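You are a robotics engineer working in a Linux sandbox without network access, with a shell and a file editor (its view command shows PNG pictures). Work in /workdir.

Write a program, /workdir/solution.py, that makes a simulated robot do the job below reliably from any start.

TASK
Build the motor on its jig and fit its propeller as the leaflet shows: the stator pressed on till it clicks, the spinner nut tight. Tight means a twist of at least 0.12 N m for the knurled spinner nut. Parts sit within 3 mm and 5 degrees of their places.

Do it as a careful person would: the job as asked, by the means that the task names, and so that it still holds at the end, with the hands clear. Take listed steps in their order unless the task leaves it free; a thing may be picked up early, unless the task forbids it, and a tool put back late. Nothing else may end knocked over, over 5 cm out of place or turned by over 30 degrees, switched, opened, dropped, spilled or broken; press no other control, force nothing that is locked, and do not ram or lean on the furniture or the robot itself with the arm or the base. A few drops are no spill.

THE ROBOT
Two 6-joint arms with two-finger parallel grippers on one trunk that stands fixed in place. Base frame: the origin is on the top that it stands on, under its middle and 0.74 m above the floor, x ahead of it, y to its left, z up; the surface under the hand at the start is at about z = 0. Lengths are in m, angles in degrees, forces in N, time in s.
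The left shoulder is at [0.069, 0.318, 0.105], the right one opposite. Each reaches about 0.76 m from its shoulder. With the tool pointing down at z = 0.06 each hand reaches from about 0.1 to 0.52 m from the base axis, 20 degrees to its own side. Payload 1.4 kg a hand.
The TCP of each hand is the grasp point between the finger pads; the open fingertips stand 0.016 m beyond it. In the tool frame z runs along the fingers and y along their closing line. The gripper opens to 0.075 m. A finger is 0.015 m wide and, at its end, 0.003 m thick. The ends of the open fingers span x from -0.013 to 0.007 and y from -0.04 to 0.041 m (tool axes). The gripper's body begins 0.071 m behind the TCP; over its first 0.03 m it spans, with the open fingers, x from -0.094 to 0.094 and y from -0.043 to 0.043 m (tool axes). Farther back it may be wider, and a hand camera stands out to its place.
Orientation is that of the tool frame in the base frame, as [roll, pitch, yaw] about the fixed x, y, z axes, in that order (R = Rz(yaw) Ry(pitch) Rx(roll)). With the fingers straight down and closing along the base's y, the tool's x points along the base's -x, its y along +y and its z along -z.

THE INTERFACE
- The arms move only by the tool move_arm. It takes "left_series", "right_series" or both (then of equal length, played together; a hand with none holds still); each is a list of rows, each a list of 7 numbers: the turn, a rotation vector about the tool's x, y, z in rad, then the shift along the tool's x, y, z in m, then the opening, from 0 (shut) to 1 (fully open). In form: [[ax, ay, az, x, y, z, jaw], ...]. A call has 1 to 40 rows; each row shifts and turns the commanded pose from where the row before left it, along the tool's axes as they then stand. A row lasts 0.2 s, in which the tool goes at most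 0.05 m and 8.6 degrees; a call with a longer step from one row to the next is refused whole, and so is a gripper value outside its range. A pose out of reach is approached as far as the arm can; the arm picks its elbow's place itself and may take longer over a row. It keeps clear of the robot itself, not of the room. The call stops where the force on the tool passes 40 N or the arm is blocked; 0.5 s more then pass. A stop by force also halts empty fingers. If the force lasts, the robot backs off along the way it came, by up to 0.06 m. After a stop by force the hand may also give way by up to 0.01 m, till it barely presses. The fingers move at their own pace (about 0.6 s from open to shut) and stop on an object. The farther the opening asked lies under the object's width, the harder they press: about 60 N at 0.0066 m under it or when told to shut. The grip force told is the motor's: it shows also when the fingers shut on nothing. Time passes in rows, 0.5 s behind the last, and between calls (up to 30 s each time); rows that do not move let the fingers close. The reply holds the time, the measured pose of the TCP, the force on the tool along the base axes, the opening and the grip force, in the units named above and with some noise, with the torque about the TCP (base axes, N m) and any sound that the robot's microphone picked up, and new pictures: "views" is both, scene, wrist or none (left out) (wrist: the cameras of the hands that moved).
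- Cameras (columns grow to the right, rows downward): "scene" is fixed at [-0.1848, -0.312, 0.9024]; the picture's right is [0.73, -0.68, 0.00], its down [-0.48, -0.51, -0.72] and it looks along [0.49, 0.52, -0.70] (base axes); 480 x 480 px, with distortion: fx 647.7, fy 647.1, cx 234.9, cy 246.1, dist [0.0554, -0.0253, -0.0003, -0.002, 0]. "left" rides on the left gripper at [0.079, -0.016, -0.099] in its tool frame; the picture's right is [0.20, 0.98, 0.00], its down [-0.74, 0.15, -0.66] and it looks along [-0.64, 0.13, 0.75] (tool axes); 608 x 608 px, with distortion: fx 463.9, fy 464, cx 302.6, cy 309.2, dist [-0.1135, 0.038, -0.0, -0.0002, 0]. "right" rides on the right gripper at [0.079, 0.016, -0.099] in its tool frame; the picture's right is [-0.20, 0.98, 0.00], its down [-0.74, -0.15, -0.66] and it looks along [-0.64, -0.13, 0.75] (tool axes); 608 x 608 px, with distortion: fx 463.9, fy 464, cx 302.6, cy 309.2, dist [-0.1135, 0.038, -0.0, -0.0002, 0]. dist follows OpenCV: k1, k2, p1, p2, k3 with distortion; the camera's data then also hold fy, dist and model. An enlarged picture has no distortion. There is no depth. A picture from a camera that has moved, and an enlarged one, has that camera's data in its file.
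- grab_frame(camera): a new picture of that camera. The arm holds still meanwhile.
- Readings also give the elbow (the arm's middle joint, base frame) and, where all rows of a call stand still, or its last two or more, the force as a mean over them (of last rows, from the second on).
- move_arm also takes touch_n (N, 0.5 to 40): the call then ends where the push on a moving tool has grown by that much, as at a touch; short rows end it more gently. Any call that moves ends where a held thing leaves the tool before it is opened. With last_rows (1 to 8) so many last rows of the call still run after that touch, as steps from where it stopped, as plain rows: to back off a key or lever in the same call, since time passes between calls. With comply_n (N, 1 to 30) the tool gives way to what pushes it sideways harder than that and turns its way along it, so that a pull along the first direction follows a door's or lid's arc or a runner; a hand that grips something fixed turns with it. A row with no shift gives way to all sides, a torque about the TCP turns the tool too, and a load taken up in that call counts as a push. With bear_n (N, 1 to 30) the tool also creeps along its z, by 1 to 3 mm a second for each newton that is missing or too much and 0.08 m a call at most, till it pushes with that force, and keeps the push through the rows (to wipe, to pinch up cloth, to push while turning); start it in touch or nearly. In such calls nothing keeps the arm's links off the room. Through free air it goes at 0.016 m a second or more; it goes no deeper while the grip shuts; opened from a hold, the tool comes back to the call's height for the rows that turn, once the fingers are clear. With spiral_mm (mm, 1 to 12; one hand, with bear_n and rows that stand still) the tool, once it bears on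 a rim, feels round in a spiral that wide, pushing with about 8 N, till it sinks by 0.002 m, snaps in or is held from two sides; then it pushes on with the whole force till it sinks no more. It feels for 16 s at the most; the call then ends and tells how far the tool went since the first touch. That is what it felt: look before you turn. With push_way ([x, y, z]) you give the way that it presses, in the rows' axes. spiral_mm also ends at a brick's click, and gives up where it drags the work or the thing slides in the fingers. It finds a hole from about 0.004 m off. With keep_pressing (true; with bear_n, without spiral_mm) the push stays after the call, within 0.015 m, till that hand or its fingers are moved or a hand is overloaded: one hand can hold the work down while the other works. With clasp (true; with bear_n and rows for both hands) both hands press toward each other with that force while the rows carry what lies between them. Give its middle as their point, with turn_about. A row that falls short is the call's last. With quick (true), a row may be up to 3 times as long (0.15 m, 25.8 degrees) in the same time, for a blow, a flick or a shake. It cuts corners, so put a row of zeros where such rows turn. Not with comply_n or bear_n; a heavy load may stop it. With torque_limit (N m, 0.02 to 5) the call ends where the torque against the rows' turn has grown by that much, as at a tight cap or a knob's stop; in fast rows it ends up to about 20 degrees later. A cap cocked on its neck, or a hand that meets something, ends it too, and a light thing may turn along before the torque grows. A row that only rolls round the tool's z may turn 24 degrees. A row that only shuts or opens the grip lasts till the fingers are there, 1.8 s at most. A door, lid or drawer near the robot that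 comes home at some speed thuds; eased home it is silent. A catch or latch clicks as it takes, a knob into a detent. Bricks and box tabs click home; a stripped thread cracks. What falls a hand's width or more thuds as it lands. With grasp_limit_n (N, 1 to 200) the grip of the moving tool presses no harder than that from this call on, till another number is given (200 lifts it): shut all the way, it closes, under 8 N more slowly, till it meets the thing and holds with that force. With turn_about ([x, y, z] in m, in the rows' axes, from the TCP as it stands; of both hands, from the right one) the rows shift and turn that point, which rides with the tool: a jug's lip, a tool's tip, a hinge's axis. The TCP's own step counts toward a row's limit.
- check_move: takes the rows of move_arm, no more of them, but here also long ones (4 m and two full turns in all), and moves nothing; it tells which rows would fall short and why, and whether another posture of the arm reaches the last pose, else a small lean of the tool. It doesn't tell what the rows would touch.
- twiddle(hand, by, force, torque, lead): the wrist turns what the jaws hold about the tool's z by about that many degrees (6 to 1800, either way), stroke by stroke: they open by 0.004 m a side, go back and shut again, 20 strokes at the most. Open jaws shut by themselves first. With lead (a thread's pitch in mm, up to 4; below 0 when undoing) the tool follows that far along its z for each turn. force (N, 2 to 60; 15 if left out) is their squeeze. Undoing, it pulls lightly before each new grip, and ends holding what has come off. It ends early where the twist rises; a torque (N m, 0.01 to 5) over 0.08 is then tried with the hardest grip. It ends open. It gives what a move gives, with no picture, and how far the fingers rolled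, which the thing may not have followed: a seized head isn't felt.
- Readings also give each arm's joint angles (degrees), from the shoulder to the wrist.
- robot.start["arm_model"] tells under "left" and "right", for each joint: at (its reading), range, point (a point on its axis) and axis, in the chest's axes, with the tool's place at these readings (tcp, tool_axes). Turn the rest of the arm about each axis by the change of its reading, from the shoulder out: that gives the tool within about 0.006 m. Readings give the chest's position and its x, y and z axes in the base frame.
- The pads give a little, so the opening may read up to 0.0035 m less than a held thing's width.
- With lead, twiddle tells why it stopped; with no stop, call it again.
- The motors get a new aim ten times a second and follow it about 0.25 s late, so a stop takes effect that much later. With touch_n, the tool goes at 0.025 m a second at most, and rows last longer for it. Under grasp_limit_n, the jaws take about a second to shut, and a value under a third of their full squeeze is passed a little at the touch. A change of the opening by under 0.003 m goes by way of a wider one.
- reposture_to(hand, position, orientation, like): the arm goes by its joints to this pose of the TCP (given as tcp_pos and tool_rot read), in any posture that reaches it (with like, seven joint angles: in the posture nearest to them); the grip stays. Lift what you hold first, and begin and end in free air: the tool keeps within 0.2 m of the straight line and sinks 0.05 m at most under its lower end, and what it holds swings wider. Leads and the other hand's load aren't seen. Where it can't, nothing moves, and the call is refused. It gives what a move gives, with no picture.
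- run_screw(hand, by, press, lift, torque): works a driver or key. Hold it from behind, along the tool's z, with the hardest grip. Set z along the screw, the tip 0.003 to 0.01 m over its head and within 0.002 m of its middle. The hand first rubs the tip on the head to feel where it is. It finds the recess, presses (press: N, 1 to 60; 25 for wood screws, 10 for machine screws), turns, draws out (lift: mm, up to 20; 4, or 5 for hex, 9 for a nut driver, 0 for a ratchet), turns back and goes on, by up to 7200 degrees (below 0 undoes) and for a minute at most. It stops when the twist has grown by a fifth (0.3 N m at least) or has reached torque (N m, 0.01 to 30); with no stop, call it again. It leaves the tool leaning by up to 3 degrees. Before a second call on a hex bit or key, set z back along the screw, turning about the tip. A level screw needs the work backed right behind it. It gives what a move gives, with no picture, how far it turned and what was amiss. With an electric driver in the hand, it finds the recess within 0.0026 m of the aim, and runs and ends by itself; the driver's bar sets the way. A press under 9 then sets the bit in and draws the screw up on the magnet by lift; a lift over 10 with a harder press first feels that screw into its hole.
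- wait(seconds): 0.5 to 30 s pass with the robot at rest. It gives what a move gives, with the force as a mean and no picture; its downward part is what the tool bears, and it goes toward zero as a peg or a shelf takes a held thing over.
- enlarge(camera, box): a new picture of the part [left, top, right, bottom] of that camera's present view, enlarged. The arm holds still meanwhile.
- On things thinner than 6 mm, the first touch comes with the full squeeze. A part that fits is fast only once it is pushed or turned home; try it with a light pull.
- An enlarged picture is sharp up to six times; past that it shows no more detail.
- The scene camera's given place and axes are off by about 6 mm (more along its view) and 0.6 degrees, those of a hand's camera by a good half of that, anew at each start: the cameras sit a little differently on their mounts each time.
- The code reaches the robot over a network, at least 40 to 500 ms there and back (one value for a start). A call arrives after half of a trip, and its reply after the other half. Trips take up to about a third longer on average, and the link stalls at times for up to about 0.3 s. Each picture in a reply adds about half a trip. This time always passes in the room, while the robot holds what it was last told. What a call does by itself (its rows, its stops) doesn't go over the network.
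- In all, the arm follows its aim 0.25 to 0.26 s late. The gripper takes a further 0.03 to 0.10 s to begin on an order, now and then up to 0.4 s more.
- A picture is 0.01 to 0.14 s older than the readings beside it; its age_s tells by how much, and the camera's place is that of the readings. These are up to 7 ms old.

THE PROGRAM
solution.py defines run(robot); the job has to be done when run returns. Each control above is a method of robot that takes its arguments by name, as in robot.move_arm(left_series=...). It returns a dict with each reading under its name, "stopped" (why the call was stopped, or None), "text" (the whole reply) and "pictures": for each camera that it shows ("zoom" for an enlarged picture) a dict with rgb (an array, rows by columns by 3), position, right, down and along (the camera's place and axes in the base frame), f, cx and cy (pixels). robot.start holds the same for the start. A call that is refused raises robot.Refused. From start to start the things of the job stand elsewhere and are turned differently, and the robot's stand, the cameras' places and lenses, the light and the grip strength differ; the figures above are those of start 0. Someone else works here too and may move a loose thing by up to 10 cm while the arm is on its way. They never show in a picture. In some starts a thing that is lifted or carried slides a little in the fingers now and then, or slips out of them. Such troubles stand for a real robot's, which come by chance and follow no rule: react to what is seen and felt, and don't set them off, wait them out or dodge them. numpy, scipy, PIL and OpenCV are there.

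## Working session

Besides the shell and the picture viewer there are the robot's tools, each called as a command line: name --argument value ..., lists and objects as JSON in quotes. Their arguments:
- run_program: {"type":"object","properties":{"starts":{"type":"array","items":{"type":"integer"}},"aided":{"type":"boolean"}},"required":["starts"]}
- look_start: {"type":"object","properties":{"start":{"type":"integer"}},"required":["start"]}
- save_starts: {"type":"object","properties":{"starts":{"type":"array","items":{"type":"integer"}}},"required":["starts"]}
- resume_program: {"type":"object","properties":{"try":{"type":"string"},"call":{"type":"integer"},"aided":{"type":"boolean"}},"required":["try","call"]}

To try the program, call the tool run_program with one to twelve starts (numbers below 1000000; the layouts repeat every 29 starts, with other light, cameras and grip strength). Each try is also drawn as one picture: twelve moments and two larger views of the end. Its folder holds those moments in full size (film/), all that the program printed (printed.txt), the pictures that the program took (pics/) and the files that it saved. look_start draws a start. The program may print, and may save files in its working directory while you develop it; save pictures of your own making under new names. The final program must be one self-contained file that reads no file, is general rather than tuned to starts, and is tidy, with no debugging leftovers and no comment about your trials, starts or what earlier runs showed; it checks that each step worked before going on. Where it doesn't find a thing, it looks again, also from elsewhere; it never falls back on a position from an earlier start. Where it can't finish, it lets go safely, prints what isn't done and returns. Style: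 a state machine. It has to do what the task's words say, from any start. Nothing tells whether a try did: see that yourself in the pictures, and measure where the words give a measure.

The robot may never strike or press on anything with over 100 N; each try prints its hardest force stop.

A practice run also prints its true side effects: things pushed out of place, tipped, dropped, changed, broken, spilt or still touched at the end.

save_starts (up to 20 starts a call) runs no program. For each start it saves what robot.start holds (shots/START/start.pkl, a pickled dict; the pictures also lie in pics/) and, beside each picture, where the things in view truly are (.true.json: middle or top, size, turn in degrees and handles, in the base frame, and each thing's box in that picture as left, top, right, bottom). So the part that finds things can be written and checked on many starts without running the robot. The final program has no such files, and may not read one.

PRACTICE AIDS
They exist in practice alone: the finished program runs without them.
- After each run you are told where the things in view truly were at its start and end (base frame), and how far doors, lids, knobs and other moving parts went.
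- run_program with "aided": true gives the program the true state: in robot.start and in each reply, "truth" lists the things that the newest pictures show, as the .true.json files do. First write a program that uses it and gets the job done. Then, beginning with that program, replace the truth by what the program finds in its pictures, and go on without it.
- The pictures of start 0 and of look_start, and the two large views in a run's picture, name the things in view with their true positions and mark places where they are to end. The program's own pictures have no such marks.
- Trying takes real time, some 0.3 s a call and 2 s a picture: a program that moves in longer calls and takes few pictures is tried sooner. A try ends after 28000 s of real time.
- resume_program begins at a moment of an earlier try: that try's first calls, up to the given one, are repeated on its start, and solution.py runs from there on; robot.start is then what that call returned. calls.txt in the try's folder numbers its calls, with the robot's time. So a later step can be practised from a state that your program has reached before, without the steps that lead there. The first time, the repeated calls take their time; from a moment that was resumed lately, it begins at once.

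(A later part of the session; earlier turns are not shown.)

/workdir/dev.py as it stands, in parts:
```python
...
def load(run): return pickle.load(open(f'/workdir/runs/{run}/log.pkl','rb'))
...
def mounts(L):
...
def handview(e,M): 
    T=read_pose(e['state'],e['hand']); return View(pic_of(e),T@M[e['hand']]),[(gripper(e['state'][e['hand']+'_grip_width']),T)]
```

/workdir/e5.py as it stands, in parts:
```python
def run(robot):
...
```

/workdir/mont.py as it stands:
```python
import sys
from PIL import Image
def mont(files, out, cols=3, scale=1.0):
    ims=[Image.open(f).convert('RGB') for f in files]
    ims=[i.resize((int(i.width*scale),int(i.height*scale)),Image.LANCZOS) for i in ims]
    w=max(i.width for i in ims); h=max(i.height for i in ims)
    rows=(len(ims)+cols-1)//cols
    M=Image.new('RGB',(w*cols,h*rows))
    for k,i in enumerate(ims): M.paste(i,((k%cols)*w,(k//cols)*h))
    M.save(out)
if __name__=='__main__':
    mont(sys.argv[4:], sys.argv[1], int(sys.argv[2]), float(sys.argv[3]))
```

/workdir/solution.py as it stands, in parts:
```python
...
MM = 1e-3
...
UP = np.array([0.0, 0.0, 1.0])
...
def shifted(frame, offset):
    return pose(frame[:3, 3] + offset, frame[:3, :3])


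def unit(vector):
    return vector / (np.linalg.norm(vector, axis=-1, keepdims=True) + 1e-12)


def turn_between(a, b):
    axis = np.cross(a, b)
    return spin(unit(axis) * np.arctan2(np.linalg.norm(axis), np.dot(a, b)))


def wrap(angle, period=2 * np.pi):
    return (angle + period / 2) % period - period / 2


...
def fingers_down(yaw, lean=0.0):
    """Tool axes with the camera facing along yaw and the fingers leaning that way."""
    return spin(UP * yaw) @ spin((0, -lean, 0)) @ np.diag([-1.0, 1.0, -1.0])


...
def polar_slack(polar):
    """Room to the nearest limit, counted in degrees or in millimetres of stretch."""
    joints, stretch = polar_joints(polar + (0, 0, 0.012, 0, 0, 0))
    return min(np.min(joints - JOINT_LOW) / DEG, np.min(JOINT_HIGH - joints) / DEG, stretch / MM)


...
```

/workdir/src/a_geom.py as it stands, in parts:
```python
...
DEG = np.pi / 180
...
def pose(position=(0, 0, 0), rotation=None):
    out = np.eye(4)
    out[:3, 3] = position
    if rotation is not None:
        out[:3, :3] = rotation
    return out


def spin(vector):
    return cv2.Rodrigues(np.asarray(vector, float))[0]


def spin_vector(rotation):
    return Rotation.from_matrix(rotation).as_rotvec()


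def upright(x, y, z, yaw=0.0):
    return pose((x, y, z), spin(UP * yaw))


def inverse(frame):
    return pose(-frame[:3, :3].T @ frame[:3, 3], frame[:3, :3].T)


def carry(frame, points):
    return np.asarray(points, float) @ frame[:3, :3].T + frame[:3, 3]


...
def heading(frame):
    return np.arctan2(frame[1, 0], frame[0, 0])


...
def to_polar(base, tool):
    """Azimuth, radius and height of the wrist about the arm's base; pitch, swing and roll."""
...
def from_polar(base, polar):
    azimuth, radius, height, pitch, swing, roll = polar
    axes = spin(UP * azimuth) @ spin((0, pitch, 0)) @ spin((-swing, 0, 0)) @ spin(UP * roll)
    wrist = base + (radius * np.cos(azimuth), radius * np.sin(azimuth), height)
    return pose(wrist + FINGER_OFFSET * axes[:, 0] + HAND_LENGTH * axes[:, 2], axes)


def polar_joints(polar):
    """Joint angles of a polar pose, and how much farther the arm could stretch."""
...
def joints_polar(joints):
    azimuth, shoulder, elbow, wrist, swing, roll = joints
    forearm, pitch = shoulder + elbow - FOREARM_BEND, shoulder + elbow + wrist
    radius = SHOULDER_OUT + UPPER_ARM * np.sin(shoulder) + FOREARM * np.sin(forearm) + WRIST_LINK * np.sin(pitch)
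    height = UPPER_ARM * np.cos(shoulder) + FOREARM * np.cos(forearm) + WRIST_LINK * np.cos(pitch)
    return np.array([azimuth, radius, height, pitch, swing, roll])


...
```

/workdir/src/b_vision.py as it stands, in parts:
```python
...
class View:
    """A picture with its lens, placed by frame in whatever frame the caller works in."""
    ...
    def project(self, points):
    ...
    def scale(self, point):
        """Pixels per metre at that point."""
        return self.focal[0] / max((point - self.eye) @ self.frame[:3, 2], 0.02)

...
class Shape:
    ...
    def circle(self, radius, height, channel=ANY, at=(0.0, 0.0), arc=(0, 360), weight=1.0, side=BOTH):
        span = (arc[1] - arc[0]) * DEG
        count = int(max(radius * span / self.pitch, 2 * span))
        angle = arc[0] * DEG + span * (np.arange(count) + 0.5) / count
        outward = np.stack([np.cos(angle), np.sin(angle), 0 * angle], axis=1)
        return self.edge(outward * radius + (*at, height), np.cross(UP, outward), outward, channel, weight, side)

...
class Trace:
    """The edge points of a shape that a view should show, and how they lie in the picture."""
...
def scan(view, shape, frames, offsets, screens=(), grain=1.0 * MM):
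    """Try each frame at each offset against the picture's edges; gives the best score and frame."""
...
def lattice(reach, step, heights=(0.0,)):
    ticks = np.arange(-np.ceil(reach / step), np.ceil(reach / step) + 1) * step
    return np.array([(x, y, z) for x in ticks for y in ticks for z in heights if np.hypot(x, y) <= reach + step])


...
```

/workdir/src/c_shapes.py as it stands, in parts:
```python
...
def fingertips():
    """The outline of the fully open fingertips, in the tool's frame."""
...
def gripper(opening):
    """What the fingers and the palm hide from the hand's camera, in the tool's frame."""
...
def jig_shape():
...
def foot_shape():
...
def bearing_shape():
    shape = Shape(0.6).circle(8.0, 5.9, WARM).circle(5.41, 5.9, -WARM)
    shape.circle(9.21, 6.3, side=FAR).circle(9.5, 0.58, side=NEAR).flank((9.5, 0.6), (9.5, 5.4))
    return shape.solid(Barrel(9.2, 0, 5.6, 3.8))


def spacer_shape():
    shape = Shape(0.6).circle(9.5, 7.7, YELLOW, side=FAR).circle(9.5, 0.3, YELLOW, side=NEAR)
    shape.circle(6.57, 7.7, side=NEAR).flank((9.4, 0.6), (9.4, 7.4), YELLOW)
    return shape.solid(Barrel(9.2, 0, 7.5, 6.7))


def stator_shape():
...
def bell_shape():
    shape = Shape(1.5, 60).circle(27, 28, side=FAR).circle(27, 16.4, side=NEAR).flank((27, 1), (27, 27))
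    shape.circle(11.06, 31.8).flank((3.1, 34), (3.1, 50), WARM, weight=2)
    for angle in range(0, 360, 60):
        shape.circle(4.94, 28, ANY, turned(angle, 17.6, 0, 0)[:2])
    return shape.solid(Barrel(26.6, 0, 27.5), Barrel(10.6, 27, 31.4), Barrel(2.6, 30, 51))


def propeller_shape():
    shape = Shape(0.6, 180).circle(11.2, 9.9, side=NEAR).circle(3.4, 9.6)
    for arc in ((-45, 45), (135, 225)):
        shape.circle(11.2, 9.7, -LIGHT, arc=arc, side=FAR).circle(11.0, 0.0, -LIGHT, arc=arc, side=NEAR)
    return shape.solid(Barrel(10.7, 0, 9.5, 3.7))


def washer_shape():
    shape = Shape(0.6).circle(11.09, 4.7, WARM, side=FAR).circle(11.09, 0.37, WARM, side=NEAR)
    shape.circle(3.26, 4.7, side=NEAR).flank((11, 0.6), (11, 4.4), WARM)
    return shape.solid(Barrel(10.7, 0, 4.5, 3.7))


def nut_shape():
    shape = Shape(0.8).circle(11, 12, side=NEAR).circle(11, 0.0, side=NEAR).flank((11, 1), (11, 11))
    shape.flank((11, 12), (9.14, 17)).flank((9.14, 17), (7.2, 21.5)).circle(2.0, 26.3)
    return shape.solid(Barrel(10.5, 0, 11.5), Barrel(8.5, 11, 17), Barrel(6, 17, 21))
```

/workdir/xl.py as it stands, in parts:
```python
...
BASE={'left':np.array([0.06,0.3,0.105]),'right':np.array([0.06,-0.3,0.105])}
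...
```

```bash
cd /workdir && cat > t9.py <<'E'
exec(open('dev.py').read())
L=load(sys.argv[1]); M=mounts(L); J=jig_shape(); F=None; A=None
for e in L:
    if e['tag'].startswith('tip'): continue
    v,scr=handview(e,M); T=scr[0][1]
    if F is None:
        sc,F=scan(v,J,[upright(.328,.3,0,y*DEG) for y in(-4,0,4)],lattice(.012,.002,np.arange(-3,4)*.003),scr,grain=2e-3)
    F,sup,_=fit([v],J,F,(.02,.02,.02,.05,.05,.1),scr,reach=3e-3)
    tr=inverse(F)@T
    if A is None: A,B=T,tr
    print(e['tag'],'read',np.round((inverse(A)@T)[:3,3]*1e3,1),'true',np.round((inverse(B)@tr)[:3,3]*1e3,2),np.round(spin_vector((inverse(B)@tr)[:3,:3])/DEG,1),e['state']['left_joint angles'][:1]+e['state']['left_joint angles'][1:2]+e['state']['left_joint angles'][3:],e['state']['left_contact_force'])
E
python3 t9.py 009_start0
```

```text
still read [0. 0. 0.] true [0. 0. 0.] [0. 0. 0.] [0.1, 9.9, 105.3, 64.9, 89.8, 0.2] [-0.3, -0.2, 0.4]
still read [-0.   0.   0.1] true [0.05 0.02 0.05] [0. 0. 0.] [0.1, 9.9, 105.3, 64.9, 89.8, 0.2] [0.6, 0.2, 0.6]
still read [0.1 0.  0.1] true [0.11 0.   0.11] [-0.  0.  0.] [0.1, 10.0, 105.3, 64.9, 89.8, 0.2] [-0.3, 0.2, 0.6]
still read [0.1 0.  0.4] true [ 0.16 -0.    0.32] [-0.   0.1 -0. ] [0.1, 10.0, 105.3, 64.9, 89.8, 0.2] [-1.5, 0.6, -0.4]
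loop read [0.7 1.1 0.9] true [0.45 1.7  0.65] [-0.   0.1 -0. ] [-0.1, 9.9, 105.5, 64.8, 89.8, -0.1] [0.8, -0.3, 0.8]
loop read [1.1 0.8 0.6] true [0.84 1.47 0.29] [ 0.  -0.1  0. ] [0.0, 9.7, 105.7, 64.7, 89.8, 0.0] [-1.7, 1.2, -1.0]
loop read [2.  1.4 0.3] true [1.74 1.87 0.16] [ 0.   0.1 -0. ] [-0.1, 9.7, 105.7, 64.8, 89.8, -0.1] [-0.6, 0.6, 0.6]
loop read [1.9 2.3 0.3] true [1.7  2.83 0.23] [-0.  0. -0.] [-0.3, 9.6, 105.8, 64.8, 89.8, -0.2] [0.0, 0.0, 0.8]
loop read [3.1 1.8 0.4] true [2.79 2.48 0.48] [-0.   0.4 -0.2] [-0.2, 9.7, 105.8, 65.0, 89.9, 0.0] [-0.3, 1.4, -0.1]
loop read [2.5 2.5 0.7] true [2.2  2.76 0.48] [-0.   0.2 -0.2] [-0.3, 9.7, 105.8, 64.9, 89.9, -0.1] [-2.1, 0.9, 0.0]
ax0+1 read [2.6 2.  0.7] true [2.29 2.27 0.58] [-0.   0.2 -0.1] [-0.2, 9.7, 105.8, 64.9, 89.9, 0.0] [-0.4, 1.1, 1.0]
ax0+1 read [3.4 1.8 1.5] true [3.16 2.3  1.5 ] [-0.   0.4 -0.1] [-0.2, 9.7, 106.1, 64.8, 89.9, 0.0] [1.3, 0.1, 1.0]
ax0+1 read [3.7 1.7 1.7] true [3.4  2.26 1.68] [-0.1  0.4 -0.1] [-0.2, 9.7, 106.1, 64.8, 89.9, 0.0] [1.3, 0.3, 0.5]
ax0+1 read [5.2 1.7 2.8] true [4.75 2.33 2.79] [-0.1  0.7 -0.1] [-0.2, 9.7, 106.4, 64.7, 89.9, 0.0] [1.0, 0.4, 1.1]
ax0+1 read [6.  1.4 3.5] true [5.79 2.34 3.56] [-0.1  0.9 -0.1] [-0.1, 9.6, 106.6, 64.7, 89.9, 0.0] [1.5, 0.2, 1.3]
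ax0-1 read [6.  1.4 3.6] true [5.84 2.31 3.57] [-0.1  0.9 -0.1] [-0.1, 9.7, 106.6, 64.7, 89.9, 0.0] [1.1, 0.7, 0.7]
ax0-1 read [6.  1.6 3.6] true [5.86 2.28 3.58] [-0.1  0.9 -0.1] [-0.2, 9.7, 106.6, 64.7, 89.9, 0.0] [0.5, 0.3, -0.4]
ax0-1 read [6.  1.4 3.6] true [5.81 2.25 3.56] [-0.1  0.9 -0.1] [-0.1, 9.7, 106.6, 64.7, 89.9, 0.0] [-0.7, 1.5, 0.9]
ax0-1 read [5.6 1.  3.4] true [5.52 1.86 3.4 ] [-0.1  0.8 -0.1] [-0.1, 9.7, 106.6, 64.7, 89.9, 0.1] [-1.9, 0.0, -0.6]
ax0-1 read [5.2 1.  3.1] true [5.02 1.78 3.11] [-0.1  0.7 -0.1] [-0.1, 9.7, 106.5, 64.7, 89.9, 0.1] [-2.4, 0.6, -0.1]
ax0-1 read [3.6 1.1 3. ] true [3.4  1.67 3.02] [-0.1  0.6 -0.1] [-0.1, 10.0, 106.1, 64.7, 89.9, 0.1] [-1.6, 0.6, 0.0]
ax0-1 read [2.6 1.3 3.3] true [2.15 1.6  3.3 ] [-0.1  0.7 -0.1] [-0.1, 10.3, 105.8, 64.7, 89.9, 0.1] [-1.8, -0.4, -1.0]
ax0-1 read [2.  1.  3.9] true [1.76 1.56 3.97] [-0.1  0.8 -0.1] [-0.1, 10.5, 105.7, 64.7, 89.9, 0.1] [-1.5, 0.5, -0.7]
ax0+1 read [1.9 1.  3.9] true [1.69 1.53 3.94] [-0.1  0.8 -0.1] [-0.1, 10.5, 105.7, 64.7, 89.9, 0.1] [-1.2, -0.3, -0.6]
ax0+1 read [1.9 0.9 3.9] true [1.64 1.51 3.92] [-0.1  0.8 -0.1] [0.0, 10.5, 105.7, 64.7, 89.9, 0.1] [-1.9, 0.5, -0.1]
ax0+1 read [1.9 1.  3.8] true [1.67 1.48 3.93] [-0.1  0.8 -0.1] [-0.1, 10.5, 105.7, 64.7, 89.9, 0.1] [1.3, 0.6, 0.1]
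ax1+1 read [2.3 1.5 4.1] true [2.03 1.5  4.16] [-0.1  0.8 -0.1] [-0.2, 10.5, 105.8, 64.7, 89.9, 0.1] [0.7, 0.5, 0.2]
ax1+1 read [2.4 1.7 4.1] true [2.02 1.51 4.14] [-0.1  0.8 -0.1] [-0.2, 10.5, 105.8, 64.7, 89.9, 0.1] [-0.2, -0.2, -1.4]
ax1+1 read [2.3 2.5 4.1] true [1.98 1.61 4.11] [-0.1  0.8 -0. ] [-0.3, 10.5, 105.8, 64.7, 89.9, 0.0] [-1.0, 0.3, -0.3]
ax1+1 read [2.3 3.5 4.1] true [1.86 2.67 4.08] [-0.1  0.8 -0. ] [-0.5, 10.5, 105.8, 64.7, 89.9, -0.2] [0.5, -1.1, -0.4]
ax1+1 read [2.4 4.6 3.9] true [1.82 3.55 4.05] [-0.1  0.8 -0. ] [-0.7, 10.4, 105.8, 64.7, 89.9, -0.4] [0.3, 0.4, -0.8]
ax1-1 read [2.4 4.4 3.9] true [1.81 3.59 4.03] [-0.1  0.8 -0. ] [-0.6, 10.4, 105.8, 64.7, 89.9, -0.4] [-0.1, -1.0, -1.3]
ax1-1 read [2.2 3.2 4.1] true [1.79 3.59 4.  ] [-0.1  0.8 -0.1] [-0.5, 10.4, 105.8, 64.7, 89.9, -0.3] [-0.5, -0.1, -0.7]
ax1-1 read [2.2 3.2 4. ] true [1.78 3.58 3.98] [-0.1  0.8 -0.1] [-0.5, 10.4, 105.8, 64.7, 89.9, -0.3] [-0.2, -0.6, 0.5]
ax1-1 read [2.3 2.4 3.9] true [1.79 3.17 3.98] [-0.1  0.8 -0.2] [-0.3, 10.4, 105.8, 64.7, 89.9, -0.1] [3.6, 2.0, 0.7]
ax1-1 read [2.4 2.1 3.9] true [1.82 2.82 3.98] [-0.1  0.8 -0.2] [-0.2, 10.4, 105.8, 64.7, 89.9, -0.1] [1.1, 0.5, -0.3]
ax1-1 read [2.2 1.6 3.9] true [1.88 2.29 4.  ] [-0.1  0.8 -0.1] [-0.1, 10.4, 105.8, 64.7, 89.9, 0.0] [0.2, 1.0, -0.5]
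ax1-1 read [2.2 0.1 3.7] true [1.99 0.78 4.06] [-0.1  0.8 -0.1] [0.1, 10.4, 105.8, 64.7, 89.9, 0.2] [0.1, 1.2, 0.0]
ax1-1 read [ 2.1 -0.5  4.1] true [2.03 0.09 4.1 ] [-0.1  0.8 -0.1] [0.3, 10.4, 105.8, 64.7, 89.9, 0.4] [0.0, 0.3, -0.3]
ax1+1 read [ 2.1 -0.4  4.1] true [2.07 0.04 4.12] [-0.1  0.8 -0.1] [0.3, 10.4, 105.8, 64.7, 89.9, 0.4] [0.4, 0.4, -0.2]
ax1+1 read [2.2 0.2 4.1] true [2.09 0.03 4.13] [-0.1  0.8 -0.1] [0.1, 10.4, 105.8, 64.7, 89.9, 0.3] [0.8, -0.1, -0.3]
ax1+1 read [2.5 0.4 3.9] true [2.12 0.05 4.13] [-0.1  0.8 -0.1] [0.1, 10.4, 105.8, 64.7, 89.9, 0.3] [-0.1, 0.3, -0.3]
ax2+1 read [2.  0.5 4.1] true [1.7  0.04 4.29] [-0.1  0.7 -0.1] [0.1, 10.4, 105.8, 64.6, 89.9, 0.3] [0.0, 0.9, 0.2]
ax2+1 read [2.  0.1 4.1] true [1.74 0.06 4.3 ] [-0.1  0.7 -0.1] [0.1, 10.4, 105.8, 64.6, 89.9, 0.3] [0.6, -0.5, 1.0]
ax2+1 read [1.5 0.3 5.1] true [1.73 0.12 5.3 ] [-0.1  0.7 -0.1] [0.1, 10.4, 106.1, 64.3, 89.9, 0.3] [1.9, -0.2, 1.2]
ax2+1 read [1.8 0.3 5.9] true [1.83 0.17 5.91] [-0.1  0.7 -0.1] [0.1, 10.4, 106.2, 64.1, 89.9, 0.3] [1.0, -0.3, 0.8]
ax2+1 read [1.5 0.4 6.2] true [1.59 0.19 6.22] [-0.1  0.6 -0.1] [0.1, 10.4, 106.3, 64.0, 89.9, 0.3] [1.2, -0.1, 0.3]
ax2-1 read [1.7 0.2 6.2] true [1.64 0.2  6.27] [-0.1  0.6 -0.1] [0.1, 10.4, 106.3, 64.0, 89.9, 0.3] [1.3, 0.1, 0.1]
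ax2-1 read [1.8 0.5 6.2] true [1.71 0.21 6.28] [-0.1  0.6 -0.1] [0.1, 10.4, 106.3, 64.1, 89.9, 0.3] [-0.7, -0.6, 0.2]
ax2-1 read [2.3 0.7 6. ] true [2.09 0.23 6.17] [-0.1  0.7 -0.1] [0.0, 10.4, 106.3, 64.2, 89.9, 0.3] [-1.2, -0.4, -1.0]
ax2-1 read [3.2 0.7 5.8] true [2.78 0.3  5.97] [-0.1  0.9 -0.1] [0.0, 10.4, 106.2, 64.4, 89.9, 0.3] [-0.9, -1.6, -0.6]
ax2-1 read [3.2 0.4 5.7] true [2.79 0.31 5.9 ] [-0.1  0.9 -0.1] [0.1, 10.4, 106.2, 64.4, 89.9, 0.3] [-0.3, -0.9, -1.2]
ax2-1 read [3.1 0.7 4.7] true [2.73 0.29 4.96] [-0.1  0.9 -0.1] [0.0, 10.4, 106.0, 64.6, 89.9, 0.3] [-1.6, -0.3, -0.7]
ax2-1 read [3.9 0.2 4.5] true [3.41 0.31 4.67] [-0.1  1.1 -0.1] [0.1, 10.4, 106.0, 64.8, 89.9, 0.3] [-0.3, 1.1, -1.0]
ax2-1 read [4.1 0.4 3.5] true [3.56 0.28 3.72] [-0.2  1.2 -0.1] [0.0, 10.4, 105.8, 65.1, 89.9, 0.3] [-0.6, -0.6, -1.0]
ax2+1 read [ 3.8 -0.1  3.5] true [3.48 0.28 3.64] [-0.2  1.1 -0.1] [0.2, 10.4, 105.8, 65.1, 89.9, 0.3] [0.7, 0.3, 0.1]
ax2+1 read [3.7 0.4 3.6] true [3.4  0.28 3.62] [-0.2  1.1 -0.1] [0.1, 10.4, 105.8, 65.1, 89.9, 0.3] [0.2, 0.2, -1.2]
ax2+1 read [2.8 0.2 3.6] true [2.86 0.26 3.74] [-0.2  1.  -0.1] [0.1, 10.4, 105.8, 64.9, 89.9, 0.3] [-0.5, 0.1, 0.7]
```

```bash
cd /workdir && cat > t10.py <<'E'
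exec(open('dev.py').read())
from scipy.optimize import least_squares
for run in('007_start0','007_start2'):
    L=load(run); M=mounts(L); J=jig_shape(); D=[]
    for e in L:
        if e['tag']!='jig': continue
        v,scr=handview(e,M); T=scr[0][1]; h=e['hand']
        sc,F=scan(v,J,[upright(.328,.3 if run[-1]=='0' else -.05,0,y*DEG) for y in(-6,-3,0,3,6)],lattice(.014,.002,np.arange(-3,4)*.003),scr,grain=2e-3)
        F,sup,_=fit([v],J,F,(.02,.02,.02,.05,.05,.1),scr,reach=3e-3)
        D.append((T,inverse(T)@F,sup))
    print(run,h,[round(d[2],2) for d in D])
    def models(p,T,kind):
        pol=to_polar(BASE[h],T)
        if kind=='none': return T
        if kind=='joints': return from_polar(BASE[h],joints_polar(polar_joints(pol)[0]+np.r_[0,p[:5]]))
        if kind=='tool': return T@pose(p[:3]*.1,spin(p[3:6]))
        if kind=='toolrot': return T@pose((0,0,0),spin(p[3:6]))
        if kind=='polar': return from_polar(BASE[h],pol+np.r_[0,0,0,p[:3]])
        if kind=='polarrot': return pose(T[:3,3],from_polar(BASE[h],pol+np.r_[0,0,0,p[:3]])[:3,:3])
        if kind=='both': return from_polar(BASE[h],joints_polar(polar_joints(pol)[0]+np.r_[0,p[:5]]))@pose(p[5:8]*.1,spin(p[8:11]))
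    for kind in('none','joints','tool','toolrot','polar','polarrot','both'):
        def res(p,raw=False):
            G=upright(*p[11:15]); r=[]
            for T,X,_ in D:
                E=models(p,T,kind)@X
                r.append(np.r_[(carry(E,[0,0,.04])-carry(G,[0,0,.04]))*1e3,spin_vector(E[:3,:3]@G[:3,:3].T)/DEG*3])
            return np.array(r) if raw else np.r_[np.ravel(r),p[:11]*10]
        F=D[0][0]@D[0][1]
        s=least_squares(res,np.r_[np.zeros(11),F[:3,3],heading(F)])
        print(kind,'rms',np.round(res(s.x,True).std(0)/[1,1,1,3,3,3],2),'p',np.round(s.x[:11]/DEG,1),np.round(s.x[11:14]*1e3,1),round(s.x[14]/DEG,1))
E
python3 t10.py
```

```text
007_start0 left [0.96, 0.97, 0.96, 0.93, 0.97, 0.96, 0.96, 0.95, 0.93, 0.95, 0.97, 0.98, 0.97, 0.95, 0.97, 0.96, 0.96]
none rms [2.41 2.13 0.89 0.46 0.38 0.35] p [0. 0. 0. 0. 0. 0. 0. 0. 0. 0. 0.] [329.9 303.6   1.4] -4.1
joints rms [0.43 0.7  0.29 0.14 0.17 0.17] p [-0.7  0.1 -0.8 -1.9 -3.8 -0.   0.  -0.  -0.   0.  -0. ] [331.9 293.1   2.8] -0.4
tool rms [0.35 0.64 0.99 0.75 0.79 0.18] p [ 0.3 -1.5 -1.6  1.6 -0.9 -3.6 -0.   0.   0.   0.   0. ] [328.6 299.7   3.4] -0.6
toolrot rms [1.62 1.07 0.95 0.76 0.84 0.17] p [ 0.   0.   0.   1.6 -0.9 -3.7 -0.  -0.  -0.  -0.   0. ] [329.  301.6   0.7] -0.5
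polar rms [0.51 0.74 0.22 0.14 0.17 0.17] p [-1.3 -1.9 -3.8 -0.  -0.   0.  -0.  -0.   0.  -0.  -0. ] [332.8 293.1  -0.1] -0.4
polarrot rms [2.24 1.23 1.02 0.14 0.17 0.17] p [-1.3 -1.9 -3.9 -0.   0.  -0.   0.   0.  -0.   0.   0. ] [329.5 300.9   0.3] -0.4
both rms [0.28 0.6  0.18 0.11 0.14 0.17] p [-0.4  0.6 -1.6 -1.8 -2.   0.2 -0.9 -1.8  0.1  0.2 -1.6] [332.8 293.3   2.7] -0.7
007_start2 right [0.95, 0.97, 0.93, 0.6, 0.96, 0.95, 0.97, 0.95, 0.95, 0.97, 0.95, 0.94, 0.99, 0.97, 0.96]
none rms [1.66 1.5  0.86 0.38 0.46 0.22] p [0. 0. 0. 0. 0. 0. 0. 0. 0. 0. 0.] [327.4 -48.2   2.6] -2.6
joints rms [0.47 0.69 1.24 0.27 0.44 0.2 ] p [-1.   0.4  0.6 -1.6 -2.5  0.  -0.  -0.   0.   0.  -0. ] [328.3 -57.    6.4] -0.2
tool rms [0.57 0.58 1.05 0.55 0.69 0.2 ] p [ 0.3 -0.8 -1.1  1.2 -0.  -3.2  0.   0.  -0.  -0.   0. ] [327.2 -50.7   4.1] 0.5
toolrot rms [1.09 0.78 1.03 0.57 0.72 0.2 ] p [ 0.   0.   0.   1.2  0.  -3.3 -0.   0.   0.   0.  -0. ] [326.9 -49.7   2.2] 0.6
polar rms [0.56 0.81 1.24 0.27 0.44 0.2 ] p [ 0.  -1.6 -2.5  0.  -0.  -0.  -0.   0.   0.  -0.   0. ] [331.3 -54.5   2.1] -0.2
polarrot rms [1.47 1.04 0.91 0.27 0.44 0.21] p [-0.  -1.6 -2.9 -0.   0.   0.   0.   0.   0.   0.  -0. ] [327.5 -50.    1.9] 0.2
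both rms [0.47 0.61 1.24 0.27 0.44 0.21] p [-0.7  0.5  0.2 -1.5 -1.4  0.2 -0.4 -0.9  0.1 -0.  -1.2] [328.8 -56.1   5.6] -0.2
```

```bash
cd /workdir && python3 -c "
import pickle
s=pickle.load(open('shots/3/start.pkl','rb'))
print(s.keys()); print(s['arm_model']['left']); print(s['text'][:1500])
" | cut -c1-2500; cat runs/009_start0/calls.txt | head -12 | cut -c1-200
```

```text
dict_keys(['stopped', 'text', 't', 'left_tcp_pos', 'left_tool_rot', 'left_contact_force', 'left_wrist_torque', 'left_grip_width', 'left_finger_force', 'left_joint angles', 'left_elbow', 'right_tcp_pos', 'right_tool_rot', 'right_contact_force', 'right_wrist_torque', 'right_grip_width', 'right_finger_force', 'right_joint angles', 'right_elbow', 'chest position', 'chest axes', 'pictures', 'arm_model'])
{'at': [-62.15, 21.69, 0.0, 81.53, 76.67, 90.36, -61.83], 'range': [[-148.0, 173.0], [-88.0, 118.0], [0.0, 0.0], [2.0, 175.0], [-88.0, 88.0], [2.0, 178.0], [-118.0, 118.0]], 'point': [[0.06, 0.3, -0.0409], [0.0694, 0.3177, 0.0], [0.0694, 0.3177, 0.0], [0.1149, 0.4039, 0.2453], [0.2327, 0.627, 0.2477], [0.2512, 0.662, 0.1738], [0.2326, 0.6273, 0.1384]], 'axis': [[0.0, 0.0, -1.0], [-0.8842, 0.4671, 0.0], [0.0, 0.0, 0.0], [-0.8842, 0.4671, 0.0], [-0.8842, 0.4671, 0.0], [0.4671, 0.8842, 0.0021], [0.0046, -0.0048, 1.0]], 'slides': [False, False, False, False, False, False, False], 'tcp': [0.188, 0.6276, 0.0076], 'tool_axes': [[-1.0, -0.0057, 0.0046], [-0.0056, 1.0, 0.0048], [-0.0046, 0.0048, -1.0]]}
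t: 0.0
left_tcp_pos: [0.188, 0.6278, 0.1125]
left_tool_rot: [179.7, -0.3, -179.7]
left_contact_force: [0.1, -0.3, -0.9]
left_wrist_torque: [-0.02, 0.01, -0.01]
left_grip_width: 0.075
left_finger_force: 0.2
left_joint angles: [-62.2, 21.7, 0.0, 81.5, 76.7, 90.4, -61.8]
left_elbow: [0.1155, 0.4044, 0.3505]
right_tcp_pos: [0.3978, -0.2958, 0.1208]
right_tool_rot: [179.7, -1.5, 180.0]
right_contact_force: [0.1, -0.1, 0.2]
right_wrist_torque: [0.02, 0.02, 0.01]
right_grip_width: 0.0749
right_finger_force: 0.0
right_joint angles: [0.5, 26.2, 0.0, 73.4, 81.9, 89.7, 0.4]
right_elbow: [0.1968, -0.2991, 0.344]
chest position: [0.0001, 0.0002, 0.1051]
chest axes: [[1.0, 0.0, 0.0], [0.0, 1.0, 0.0], [0.0, 0.0, 1.0]]
1 0.8 s move_arm
2 0.9 s grab_frame
3 1.1 s enlarge
4 1.3 s enlarge
5 4.4 s move_arm
6 5.4 s move_arm
7 6.2 s move_arm
8 7.4 s move_arm
9 7.5 s grab_frame
10 8.8 s move_arm
11 8.9 s grab_frame
12 10.2 s move_arm
```

```bash
cd /workdir && cat > src/d_arm.py <<'E'


# ---------------------------------------------------------------- the arms

FULL_OPENING = 0.075
FINGERTIP = 15.8 * MM


class Trouble(Exception):
    """A step did not work out."""


class Link:
    """The robot, with its newest readings."""

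    def __init__(self, robot):
        self.robot, self.state = robot, dict(robot.start)

    def call(self, control, **arguments):
        try:
            reply = getattr(self.robot, control)(**arguments)
        except self.robot.Refused as refusal:
            raise Trouble(f'{control} was refused: {refusal}') from refusal
        self.state.update(reply)
        return reply


class Arm:
    """One arm with its camera. Tool poses are the readings, corrected for the wrist's joint offsets."""

    def __init__(self, link, side):
        self.link, self.side = link, side
        self.base = np.array([0.06, 0.3 if side == 'left' else -0.3, 0.105])
        self.opening = min(self.reading('grip_width'), FULL_OPENING)
        self.offsets = np.zeros(6)
        self.lens = View(link.call('grab_frame', camera=side)['pictures'][side])
        self.mount = inverse(self.read_pose()) @ self.lens.frame

    def reading(self, name):
        return self.link.state[f'{self.side}_{name}']

    def read_pose(self):
        return pose(self.reading('tcp_pos'), Rotation.from_euler('xyz', self.reading('tool_rot'), degrees=True).as_matrix())

    def corrected(self, read):
        return from_polar(self.base, to_polar(self.base, read) + self.offsets)

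    def polar(self, tool):
        """The polar pose that the motors read when the tool is there."""
        return to_polar(self.base, tool) - self.offsets

    @property
    def tool(self):
        return self.corrected(self.read_pose())

    def azimuth(self, point):
        return np.arctan2(point[1] - self.base[1], point[0] - self.base[0])

    def slack(self, tool):
        return polar_slack(self.polar(tool))

    # -- moving

    def play(self, rows, **options):
        rows = [[*map(float, row), float(self.opening / FULL_OPENING)] for row in rows]
        for first in range(0, len(rows), 40):
            reply = self.link.call('move_arm', **{f'{self.side}_series': rows[first:first + 40]}, **options)
            if reply['stopped']:
                break
        return reply

    def rows_to(self, goals, stride=0.035):
        """Rows that lead from the measured pose through the goals, sweeping about the arm's base."""
        rows, here, start = [], self.read_pose(), self.polar(self.tool)
        for goal in goals:
            end = self.polar(goal)
            trial = [from_polar(self.base, polar) for polar in np.linspace(start, end, 9)]
            steps = [inverse(a) @ b for a, b in zip(trial, trial[1:])]
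            count = 8 * max(max(np.linalg.norm(step[:3, 3]) / stride,
                                np.linalg.norm(spin_vector(step[:3, :3])) / (7.5 * DEG)) for step in steps)
            for polar in np.linspace(start, end, int(count) + 2)[1:]:
                there = from_polar(self.base, polar)
                step, here = inverse(here) @ there, there
                rows.append([*spin_vector(step[:3, :3]), *step[:3, 3]])
            start = end
        return rows

    def move(self, *goals, stride=0.035, **options):
        return self.play(self.rows_to(goals, stride), **options)

    def ease(self, goal, across=0.5 * MM, along=0.5 * MM, tries=10):
        """Work the tool onto goal against the joints' friction."""
        for _ in range(tries):
            miss = goal[:3, 3] - self.tool[:3, 3]
            if np.hypot(miss[0], miss[1]) < across and abs(miss[2]) < along:
                return True
            self.move(goal, stride=0.01)
        return False

    def set_jaws(self, opening, **options):
        self.opening = float(np.clip(opening, 0, FULL_OPENING))
        return self.play([np.zeros(6)], **options)

    # -- looking

    def screens(self):
        return [(gripper(self.reading('grip_width')), self.tool)]

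    def look(self):
        return View(self.link.call('grab_frame', camera=self.side)['pictures'][self.side], self.tool @ self.mount)

    def look_at(self, point, radius):
        """An enlarged picture that takes in a ball of that radius about the point."""
        self.lens.frame, size = self.tool @ self.mount, self.lens.size
        half = np.clip(radius * self.lens.scale(point), size / 11, size / 2)
        middle = np.clip(self.lens.project(point), half, size - half)
        box = [int(edge) for edge in (*(middle - half), *(middle + half))]
        return View(self.link.call('enlarge', camera=self.side, box=box)['pictures']['zoom'], self.lens.frame)

    def calibrate_camera(self):
        """Find where the camera sits on the hand from its view of the open fingertips."""
        self.set_jaws(FULL_OPENING)
        tips = [carry(self.tool, (-0.003, side * FULL_OPENING / 2, 0.008)) for side in (-1, 1)]
        views = [self.look_at(tip, 0.017) for tip in tips]
        for view in views:
            view.frame = self.mount
        shape, depths = fingertips(), np.arange(-14, 15) * 0.7 * MM
        found = scan(views[0], shape, [pose()], lattice(0.011, 0.5 * MM, depths), grain=0.4 * MM)[1]
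        ray = unit(carry(found, (0, -FULL_OPENING / 2, 0.014)) - self.mount[:3, 3])
        found = scan(views[1], shape, [found], np.outer(np.arange(-80, 81) * 0.25 * MM, ray), grain=0.4 * MM)[1]
        found, support, _ = fit(views, shape, found, (0.005,) * 3 + (0.002,) * 3, reach=0.8 * MM, prior=pose())
        if support > 0.6:
            self.mount = inverse(found) @ self.mount
        return support > 0.6
E
cat > xd.py <<'E'

# ================================================================ development helpers
import pickle, time
np.set_printoptions(precision=2, suppress=True, linewidth=200)
_out=open('out.txt','w'); LOG=[]
def say(*a): print(*a,file=_out,flush=True)
def mm(v): return np.round(np.asarray(v)*1e3,1)
def dg(R): return np.round(spin_vector(R[:3,:3])/DEG,1)
def brief(reply): return ' | '.join(l for l in reply['text'].split('\n') if not l.startswith(('left_','right_','chest','t:')))[:500]
_n=[0]
def snap(tag,view,items=(),screens=(),**extra):
    _n[0]+=1; im=np.clip(view.rgb*1.3,0,255).astype(np.uint8)
    for k,(shape,frame) in enumerate(items):
        t=Trace(view,shape,frame,list(screens)+[i for j,i in enumerate(items) if j!=k])
        for p in t.pixels: cv2.circle(im,tuple(int(round(c*16)) for c in p),14,[(255,0,255),(0,255,0),(0,200,255),(255,255,0)][k%4],-1,cv2.LINE_AA,4)
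    cv2.putText(im,f'{_n[0]} {tag}',(5,18),0,0.6,(255,255,255),2)
    cv2.imwrite(f's{_n[0]:03d}_{tag.replace(" ","_")}.jpg',im[...,::-1])
    pickle.dump(dict(tag=tag,rgb=view.rgb,focal=view.focal,centre=view.centre,dist=view.dist,frame=view.frame,frames=[f for _,f in items],**extra),open(f's{_n[0]:03d}.pkl','wb'))
E
cat > xe.py <<'E'
SH=dict(jig=jig_shape(),foot=foot_shape(),bearing=bearing_shape(),spacer=spacer_shape(),stator=stator_shape(),bell=bell_shape(),propeller=propeller_shape(),washer=washer_shape(),nut=nut_shape())
#        radius height width tipz
DIM=dict(jig=(70,43,0,0),foot=(40,28,25,16),bearing=(9.5,6,19,3),spacer=(9.5,8,19,4),stator=(23,14,45,3),bell=(27,53,54,14),propeller=(13,10,22,2),washer=(11,5,22,1),nut=(11,26,22,4))
def axis_dir(F): return np.round(F[:2,2]/DEG,1)
def st(arm,tag,reply=None):
    say(tag,'t',arm.link.state['t'],'p',mm(arm.tool[:3,3]),'F',arm.reading('contact_force'),'T',arm.reading('wrist_torque'),'w',mm(arm.reading('grip_width')),arm.reading('finger_force'),brief(reply) if reply else '')
def sight(arm,name,guess,spread,screens=(),view=None,yaws=(0,),tilt=None,tag=''):
    R,H=DIM[name][0]*MM,DIM[name][1]*MM; sh=SH[name]
    view=view or arm.look_at(carry(guess,(0,0,H/2)),np.hypot(R,H/2)+spread+.002)
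    scr=arm.screens()+list(screens); g=1e-3 if R<.03 else 1.5e-3; F=guess
    if spread>.001:
        sc,F=scan(view,sh,[guess@upright(0,0,0,y*DEG) for y in yaws],lattice(spread,g,np.arange(-2,3)*min(spread/3,.003)),scr,grain=g)
    tilt=tilt or .05
    F,sup,share=fit([view],sh,F,(.01,.01,.01,tilt,tilt,.1 if sh.symmetry else .001),scr,reach=1.5e-3)
    say('  see',tag,name,mm(F[:3,3]),'tilt',axis_dir(F),'yaw',round(heading(F)/DEG,1),'sup',round(sup,2),round(share,2),'moved',mm(F[:3,3]-guess[:3,3]))
    snap(tag+name,view,[(sh,F),*screens],arm.screens(),tool=arm.tool,width=arm.reading('grip_width'))
    return F,view
def level(arm,F):
    X=inverse(arm.tool)@F
    for _ in range(3):
        pol=to_polar(arm.base,arm.tool); a=pol[0]; n=(arm.tool@X)[:3,2]
        arm.offsets[3]-=n[0]*np.cos(a)+n[1]*np.sin(a); arm.offsets[4]+=-n[0]*np.sin(a)+n[1]*np.cos(a)
    F=arm.tool@X; say('  offsets',arm.offsets/DEG,'tilt now',axis_dir(F)); return F
def fit_lean(arm,p,yaw,least=0,rise=0.0):
    for lean in range(least,40,2):
        G=pose(p,fingers_down(yaw,lean*DEG))
        if min(arm.slack(G),arm.slack(shifted(G,UP*rise)))>3: return G
def over(arm,p,z=0.125):
    a=arm.azimuth(p); r=min(np.linalg.norm((p-arm.base)[:2]),0.44)
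    return fit_lean(arm,(arm.base[0]+r*np.cos(a),arm.base[1]+r*np.sin(a),z),a)
def travel(arm,G,z=0.125):
    T=arm.tool; up=fit_lean(arm,(*T[:2,3],max(z,T[2,3])),np.arctan2(T[1,1],T[0,1])-np.pi/2)
    dn=fit_lean(arm,(*G[:2,3],max(z,G[2,3])),np.arctan2(G[1,1],G[0,1])-np.pi/2)
    r=arm.move(up,dn,G)
    if r['stopped']: st(arm,'travel stop',r)
    arm.move(G)
def tipped(p,R): return pose(np.asarray(p)-R[:,2]*FINGERTIP,R)
def pick(arm,name,guess,turn=0.0,yaw=None,force=200,yaws=(0,),lean=0,tipz=None):
    R,H,W,tz=np.array(DIM[name])*MM; tz=tipz or tz
    yaw=arm.azimuth(guess[:3,3])+turn if yaw is None else yaw
    Rg=fit_lean(arm,guess[:3,3]+UP*(tz+FINGERTIP),yaw,lean,0.012)[:3,:3]
    arm.opening=min(W+.02,FULL_OPENING)
    G=tipped(guess[:3,3]+UP*(H+.018),Rg); travel(arm,fit_lean(arm,G[:3,3],yaw,lean))
    F,_=sight(arm,name,guess,.014,yaws=yaws,tilt=.05 if R>.02 else .02)
    G=tipped(F[:3,3]+UP*(max(tz,min(H,.03))+.005),Rg); arm.move(G); arm.move(G)
    F,_=sight(arm,name,F,.003,tilt=.05 if R>.02 else .02)
    G=tipped(F[:3,3]+UP*tz,Rg); arm.move(shifted(G,UP*.002),stride=.008); ok=arm.ease(G,1.2*MM,.5*MM)
    st(arm,f'at grasp {ok} miss {mm(G[:3,3]-arm.tool[:3,3])}')
    F,_=sight(arm,name,F,0,tilt=.02); say('  in tool',mm((inverse(arm.tool)@F)[:3,3]))
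    r=arm.set_jaws(0,grasp_limit_n=force); st(arm,'shut',r)
    X=inverse(arm.tool)@F; X[1,3]=0
    r=arm.move(shifted(arm.tool,UP*.014),stride=.005); st(arm,'lifted',r)
    F,_=sight(arm,name,arm.tool@X,.004,tag='held '); X=inverse(arm.tool)@F
    say('  held',mm(X[:3,3]),'axis',np.round(X[:2,2]/DEG,1)); return X
def upright_tool(X,p,yaw):
    """Tool pose that puts the held part's origin at p with its axis vertical and the hand facing yaw."""
    R=fingers_down(yaw); R=turn_between(R@X[:3,2],UP)@R
    return pose(np.asarray(p)-R@X[:3,3],R)
def setup(robot,side=None):
    link=Link(robot); arm=Arm(link,side or 'left')
    arm.move(over(arm,arm.tool[:3,3],.14)); say('calibrated',arm.calibrate_camera(),mm(arm.mount[:3,3]))
    return link,arm
E
cat > e6.py <<'E'
def run(robot):
    T={t['name'].split()[-1]:t for t in robot.start['truth']}
    jig=np.array(T['propeller']['centre'])+[-0.06,0.27,-0.019]
    link,arm=setup(robot)
    travel(arm,fit_lean(arm,jig+UP*.085,arm.azimuth(jig)))
    J,_=sight(arm,'jig',upright(*jig),.014,yaws=(-6,-3,0,3,6)); J=level(arm,J)
    t=T['foot']; guess=upright(*t['centre'][:2],0,t['yaw']*DEG)
    az=arm.azimuth(guess[:3,3]); yaw=az+wrap(t['yaw']*DEG-az,np.pi/4)
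    X=pick(arm,'foot',guess,yaw=yaw,yaws=(-6,-3,0,3,6))
    def goal(J,X,z):
        G=upright_tool(X,carry(J,(0,0,z)),arm.azimuth(jig)); d=wrap(heading(J)-heading(G@X),np.pi/2)
        return upright_tool(X,carry(J,(0,0,z)),arm.azimuth(jig)+d)
    travel(arm,goal(J,X,.060))
    for z in (.048,.046):
        F,v=sight(arm,'foot',arm.tool@X,.002,tag='held '); X=inverse(arm.tool)@F; say('  held',mm(X[:3,3]),'axis',np.round(X[:2,2]/DEG,1))
        J,_=sight(arm,'jig',J,.006,[(SH['foot'],F)],yaws=(-3,0,3),view=arm.look())
        G=goal(J,X,z); arm.move(G); ok=arm.ease(G); st(arm,f'hover {ok}')
    F,v=sight(arm,'foot',arm.tool@X,0,tag='held '); J,_=sight(arm,'jig',J,0,[(SH['foot'],F)],view=arm.look_at(carry(J,(0,0,.03)),.075))
    D=inverse(J)@F; say('rel',mm(D[:3,3]),dg(D))
    r=arm.play([np.zeros(6)]*3,bear_n=10,spiral_mm=3); st(arm,'spiral',r)
    F,v=sight(arm,'foot',arm.tool@X,0.002,tag='held '); J,_=sight(arm,'jig',J,0,[(SH['foot'],F)],view=arm.look_at(carry(J,(0,0,.03)),.075))
    D=inverse(J)@F; say('rel',mm(D[:3,3]),dg(D))
    r=arm.set_jaws(.04); st(arm,'open',r)
    arm.move(shifted(arm.tool,UP*.025)); arm.set_jaws(.075)
    F,v=sight(arm,'foot',F,0.003,tag='put '); J,_=sight(arm,'jig',J,0.003,[(SH['foot'],F)],view=arm.look_at(carry(J,(0,0,.03)),.075))
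    D=inverse(J)@F; say('rel',mm(D[:3,3]),dg(D))
E
cat > mk.sh <<'E'
#!/bin/bash
cd /workdir; cat src/[a-d]_*.py xd.py xe.py $1 > solution.py; python3 -m py_compile solution.py
E
chmod +x mk.sh; ./mk.sh e6.py
```

```text
(no output)
```

run_program --starts '[0]' --aided true

```text
start 0: the program ran to its end; ended at 67 s after 55 calls; force stops 0; side effects: none; picture: runs/010_start0/film.png
truly, at the start (base frame, m): motor foot middle [0.279, 0.699, 0.014], turned 156.0 degrees; ball bearing middle [0.368, 0.613, 0.017], turned -90.0 degrees; ball bearing middle [0.368, 0.509, 0.017], turned -90.0 degrees; brass spacer middle [0.368, 0.561, 0.018], turned -90.0 degrees; rotor bell middle [0.292, 0.454, 0.027], turned -116.0 degrees; black propeller middle [0.388, 0.03, 0.019], turned -90.0 degrees; red washer middle [0.368, 0.457, 0.017], turned -90.0 degrees; copper wound stator middle [0.218, 0.225, 0.007], turned -7.0 degrees; knurled spinner nut middle [0.467, 0.105, 0.013], turned 108.0 degrees; sticky notes middle [0.658, -0.17, 0.005], turned -78.0 degrees; ear defenders middle [0.618, 0.78, 0.041], turned -70.0 degrees
truly, at the end (base frame, m): motor foot middle [0.328, 0.3, 0.049], turned 90.0 degrees; ball bearing middle [0.368, 0.613, 0.017], turned -90.0 degrees; ball bearing middle [0.368, 0.509, 0.017], turned -90.0 degrees; brass spacer middle [0.368, 0.561, 0.018], turned -90.0 degrees; rotor bell middle [0.292, 0.454, 0.027], turned -116.0 degrees; black propeller middle [0.388, 0.03, 0.019], turned -90.0 degrees; red washer middle [0.368, 0.457, 0.017], turned -90.0 degrees; copper wound stator middle [0.218, 0.225, 0.007], turned -7.0 degrees; knurled spinner nut middle [0.467, 0.105, 0.013], turned 108.0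 degrees; leaflet middle [0.614, 0.332, 0.133], turned -96.0 degrees; sticky notes middle [0.658, -0.17, 0.005], turned -78.0 degrees
```

```bash
cd /workdir && cat runs/010_start0/out.txt; ls runs/010_start0; python3 mont.py v/a.png 4 0.75 runs/010_start0/s*.jpg
```

```text
calibrated True [ 78.3 -15.1 -96.9]
  see  jig [327.  304.2   0.4] tilt [ 1.1 -2. ] yaw -4.4 sup 0.97 0.94 moved [-1.   4.2  0.4]
  offsets [ 0.    0.    0.   -1.13 -2.05  0.  ] tilt now [ 0. -0.]
  see  foot [281.2 695.1   2.5] tilt [ 0.7 -1. ] yaw 151.9 sup 0.96 1.0 moved [ 2.2 -3.9  2.5]
  see  foot [282.7 694.2   2.2] tilt [ 0.7 -0.9] yaw 151.8 sup 0.97 1.0 moved [ 1.5 -0.9 -0.3]
at grasp False miss [-0.2  0.4  2.4] t 26.8 p [282.4 692.8  31.5] F [-2.4, -2.6, -0.7] T [-0.02, -0.03, -0.04] w 44.8 0.0 
  see  foot [282.7 694.1   2.6] tilt [ 0.7 -0.9] yaw 151.8 sup 0.93 0.95 moved [-0.  -0.1  0.4]
  in tool [ 0.6  0.2 29. ]
shut t 28.6 p [281.7 692.4  31.7] F [-0.6, -2.5, 1.3] T [0.03, 0.0, 0.0] w 23.5 60.4 left joints allow a turn about the tool's z of: [120.0, -110.0]
lifted t 29.8 p [282.7 693.3  48.6] F [0.4, 0.8, -0.7] T [0.01, -0.02, -0.03] w 23.5 59.8 left joints allow a turn about the tool's z of: [120.0, -110.0]
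  see held  foot [283.  694.4  21.9] tilt [-0.  -1.4] yaw 152.1 sup 0.94 0.82 moved [-0.6 -0.9  2.4]
  held [ 0.9  0.1 26.8] axis [-3.  -0.4]
  see held  foot [331.7 295.6  58.9] tilt [0.1 0.2] yaw 85.5 sup 0.94 0.82 moved [ 0. -0. -0.]
  held [ 0.9  0.1 26.8] axis [-3.  -0.3]
  see  jig [332.3 294.7  -0.1] tilt [-0.1  0. ] yaw -4.4 sup 0.92 0.73 moved [ 0.4 -0.5  0.3]
hover True t 40.8 p [331.5 294.7  74.3] F [-2.2, 0.0, -1.0] T [-0.01, -0.03, 0.04] w 23.5 59.9 
  see held  foot [332.  294.6  47.5] tilt [0.2 0.1] yaw 85.5 sup 0.93 0.82 moved [ 0. -0.  0.]
  held [ 0.9  0.1 26.8] axis [-3.  -0.3]
  see  jig [332.  295.9  -0.1] tilt [ 0.1 -0.1] yaw -4.2 sup 0.94 0.72 moved [-0.3  1.2 -0. ]
hover True t 44.6 p [331.9 295.7  72.4] F [0.9, -1.0, 0.8] T [0.01, -0.02, 0.02] w 23.5 59.8 
  see held  foot [332.5 295.7  45.6] tilt [ 0. -0.] yaw 85.6 sup 0.94 0.82 moved [-0. -0.  0.]
  see  jig [332.1 296.3  -0.3] tilt [ 0.1 -0.1] yaw -4.1 sup 0.97 0.71 moved [ 0.1  0.4 -0.2]
rel [ 0.4 -0.6 45.9] [-0.1  0.  89.7]
spiral t 63.1 p [331.6 294.5  61. ] F [2.1, 1.1, 10.2] T [-0.23, 0.11, -0.03] w 23.5 59.8 left joints allow a turn about the tool's z of: [120.0, -120.0] | the left tool went since the first touch: [0.0002, -0.0002, -0.0002]
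  see held  foot [330.6 294.3  35.8] tilt [ 0.3 -0.3] yaw 86.1 sup 0.56 0.83 moved [-1.9 -0.3  1.5]
  see  jig [331.1 295.3   0.8] tilt [1.3 0.5] yaw -4.6 sup 0.51 0.76 moved [-1.  -1.1  1.2]
rel [-1.1 -1.4 34.9] [-0.2 -1.4 90.7]
open t 64.5 p [332.2 290.3  61.1] F [1.9, -0.2, 9.6] T [0.05, 0.07, -0.02] w 39.8 0.1 left joints allow a turn about the tool's z of: [120.0, -120.0]
  see put  foot [332.1 295.1  37.1] tilt [0.6 0.3] yaw 85.9 sup 0.42 1.0 moved [1.5 0.8 1.3]
  see  jig [332.3 295.1  -0.3] tilt [ 0.1 -0.2] yaw -4.3 sup 0.98 0.75 moved [ 1.2 -0.2 -1.1]
rel [-0.2  0.1 37.3] [ 0.   0.8 90.2]
calls.txt
film
film.png
out.txt
pics
printed.txt
s001.pkl
s001_jig.jpg
s002.pkl
s002_foot.jpg
s003.pkl
s003_foot.jpg
s004.pkl
s004_foot.jpg
s005.pkl
s005_held_foot.jpg
s006.pkl
s006_held_foot.jpg
s007.pkl
s007_jig.jpg
s008.pkl
s008_held_foot.jpg
s009.pkl
s009_jig.jpg
s010.pkl
s010_held_foot.jpg
s011.pkl
s011_jig.jpg
s012.pkl
s012_held_foot.jpg
s013.pkl
s013_jig.jpg
s014.pkl
s014_put_foot.jpg
s015.pkl
s015_jig.jpg
solution.py
```

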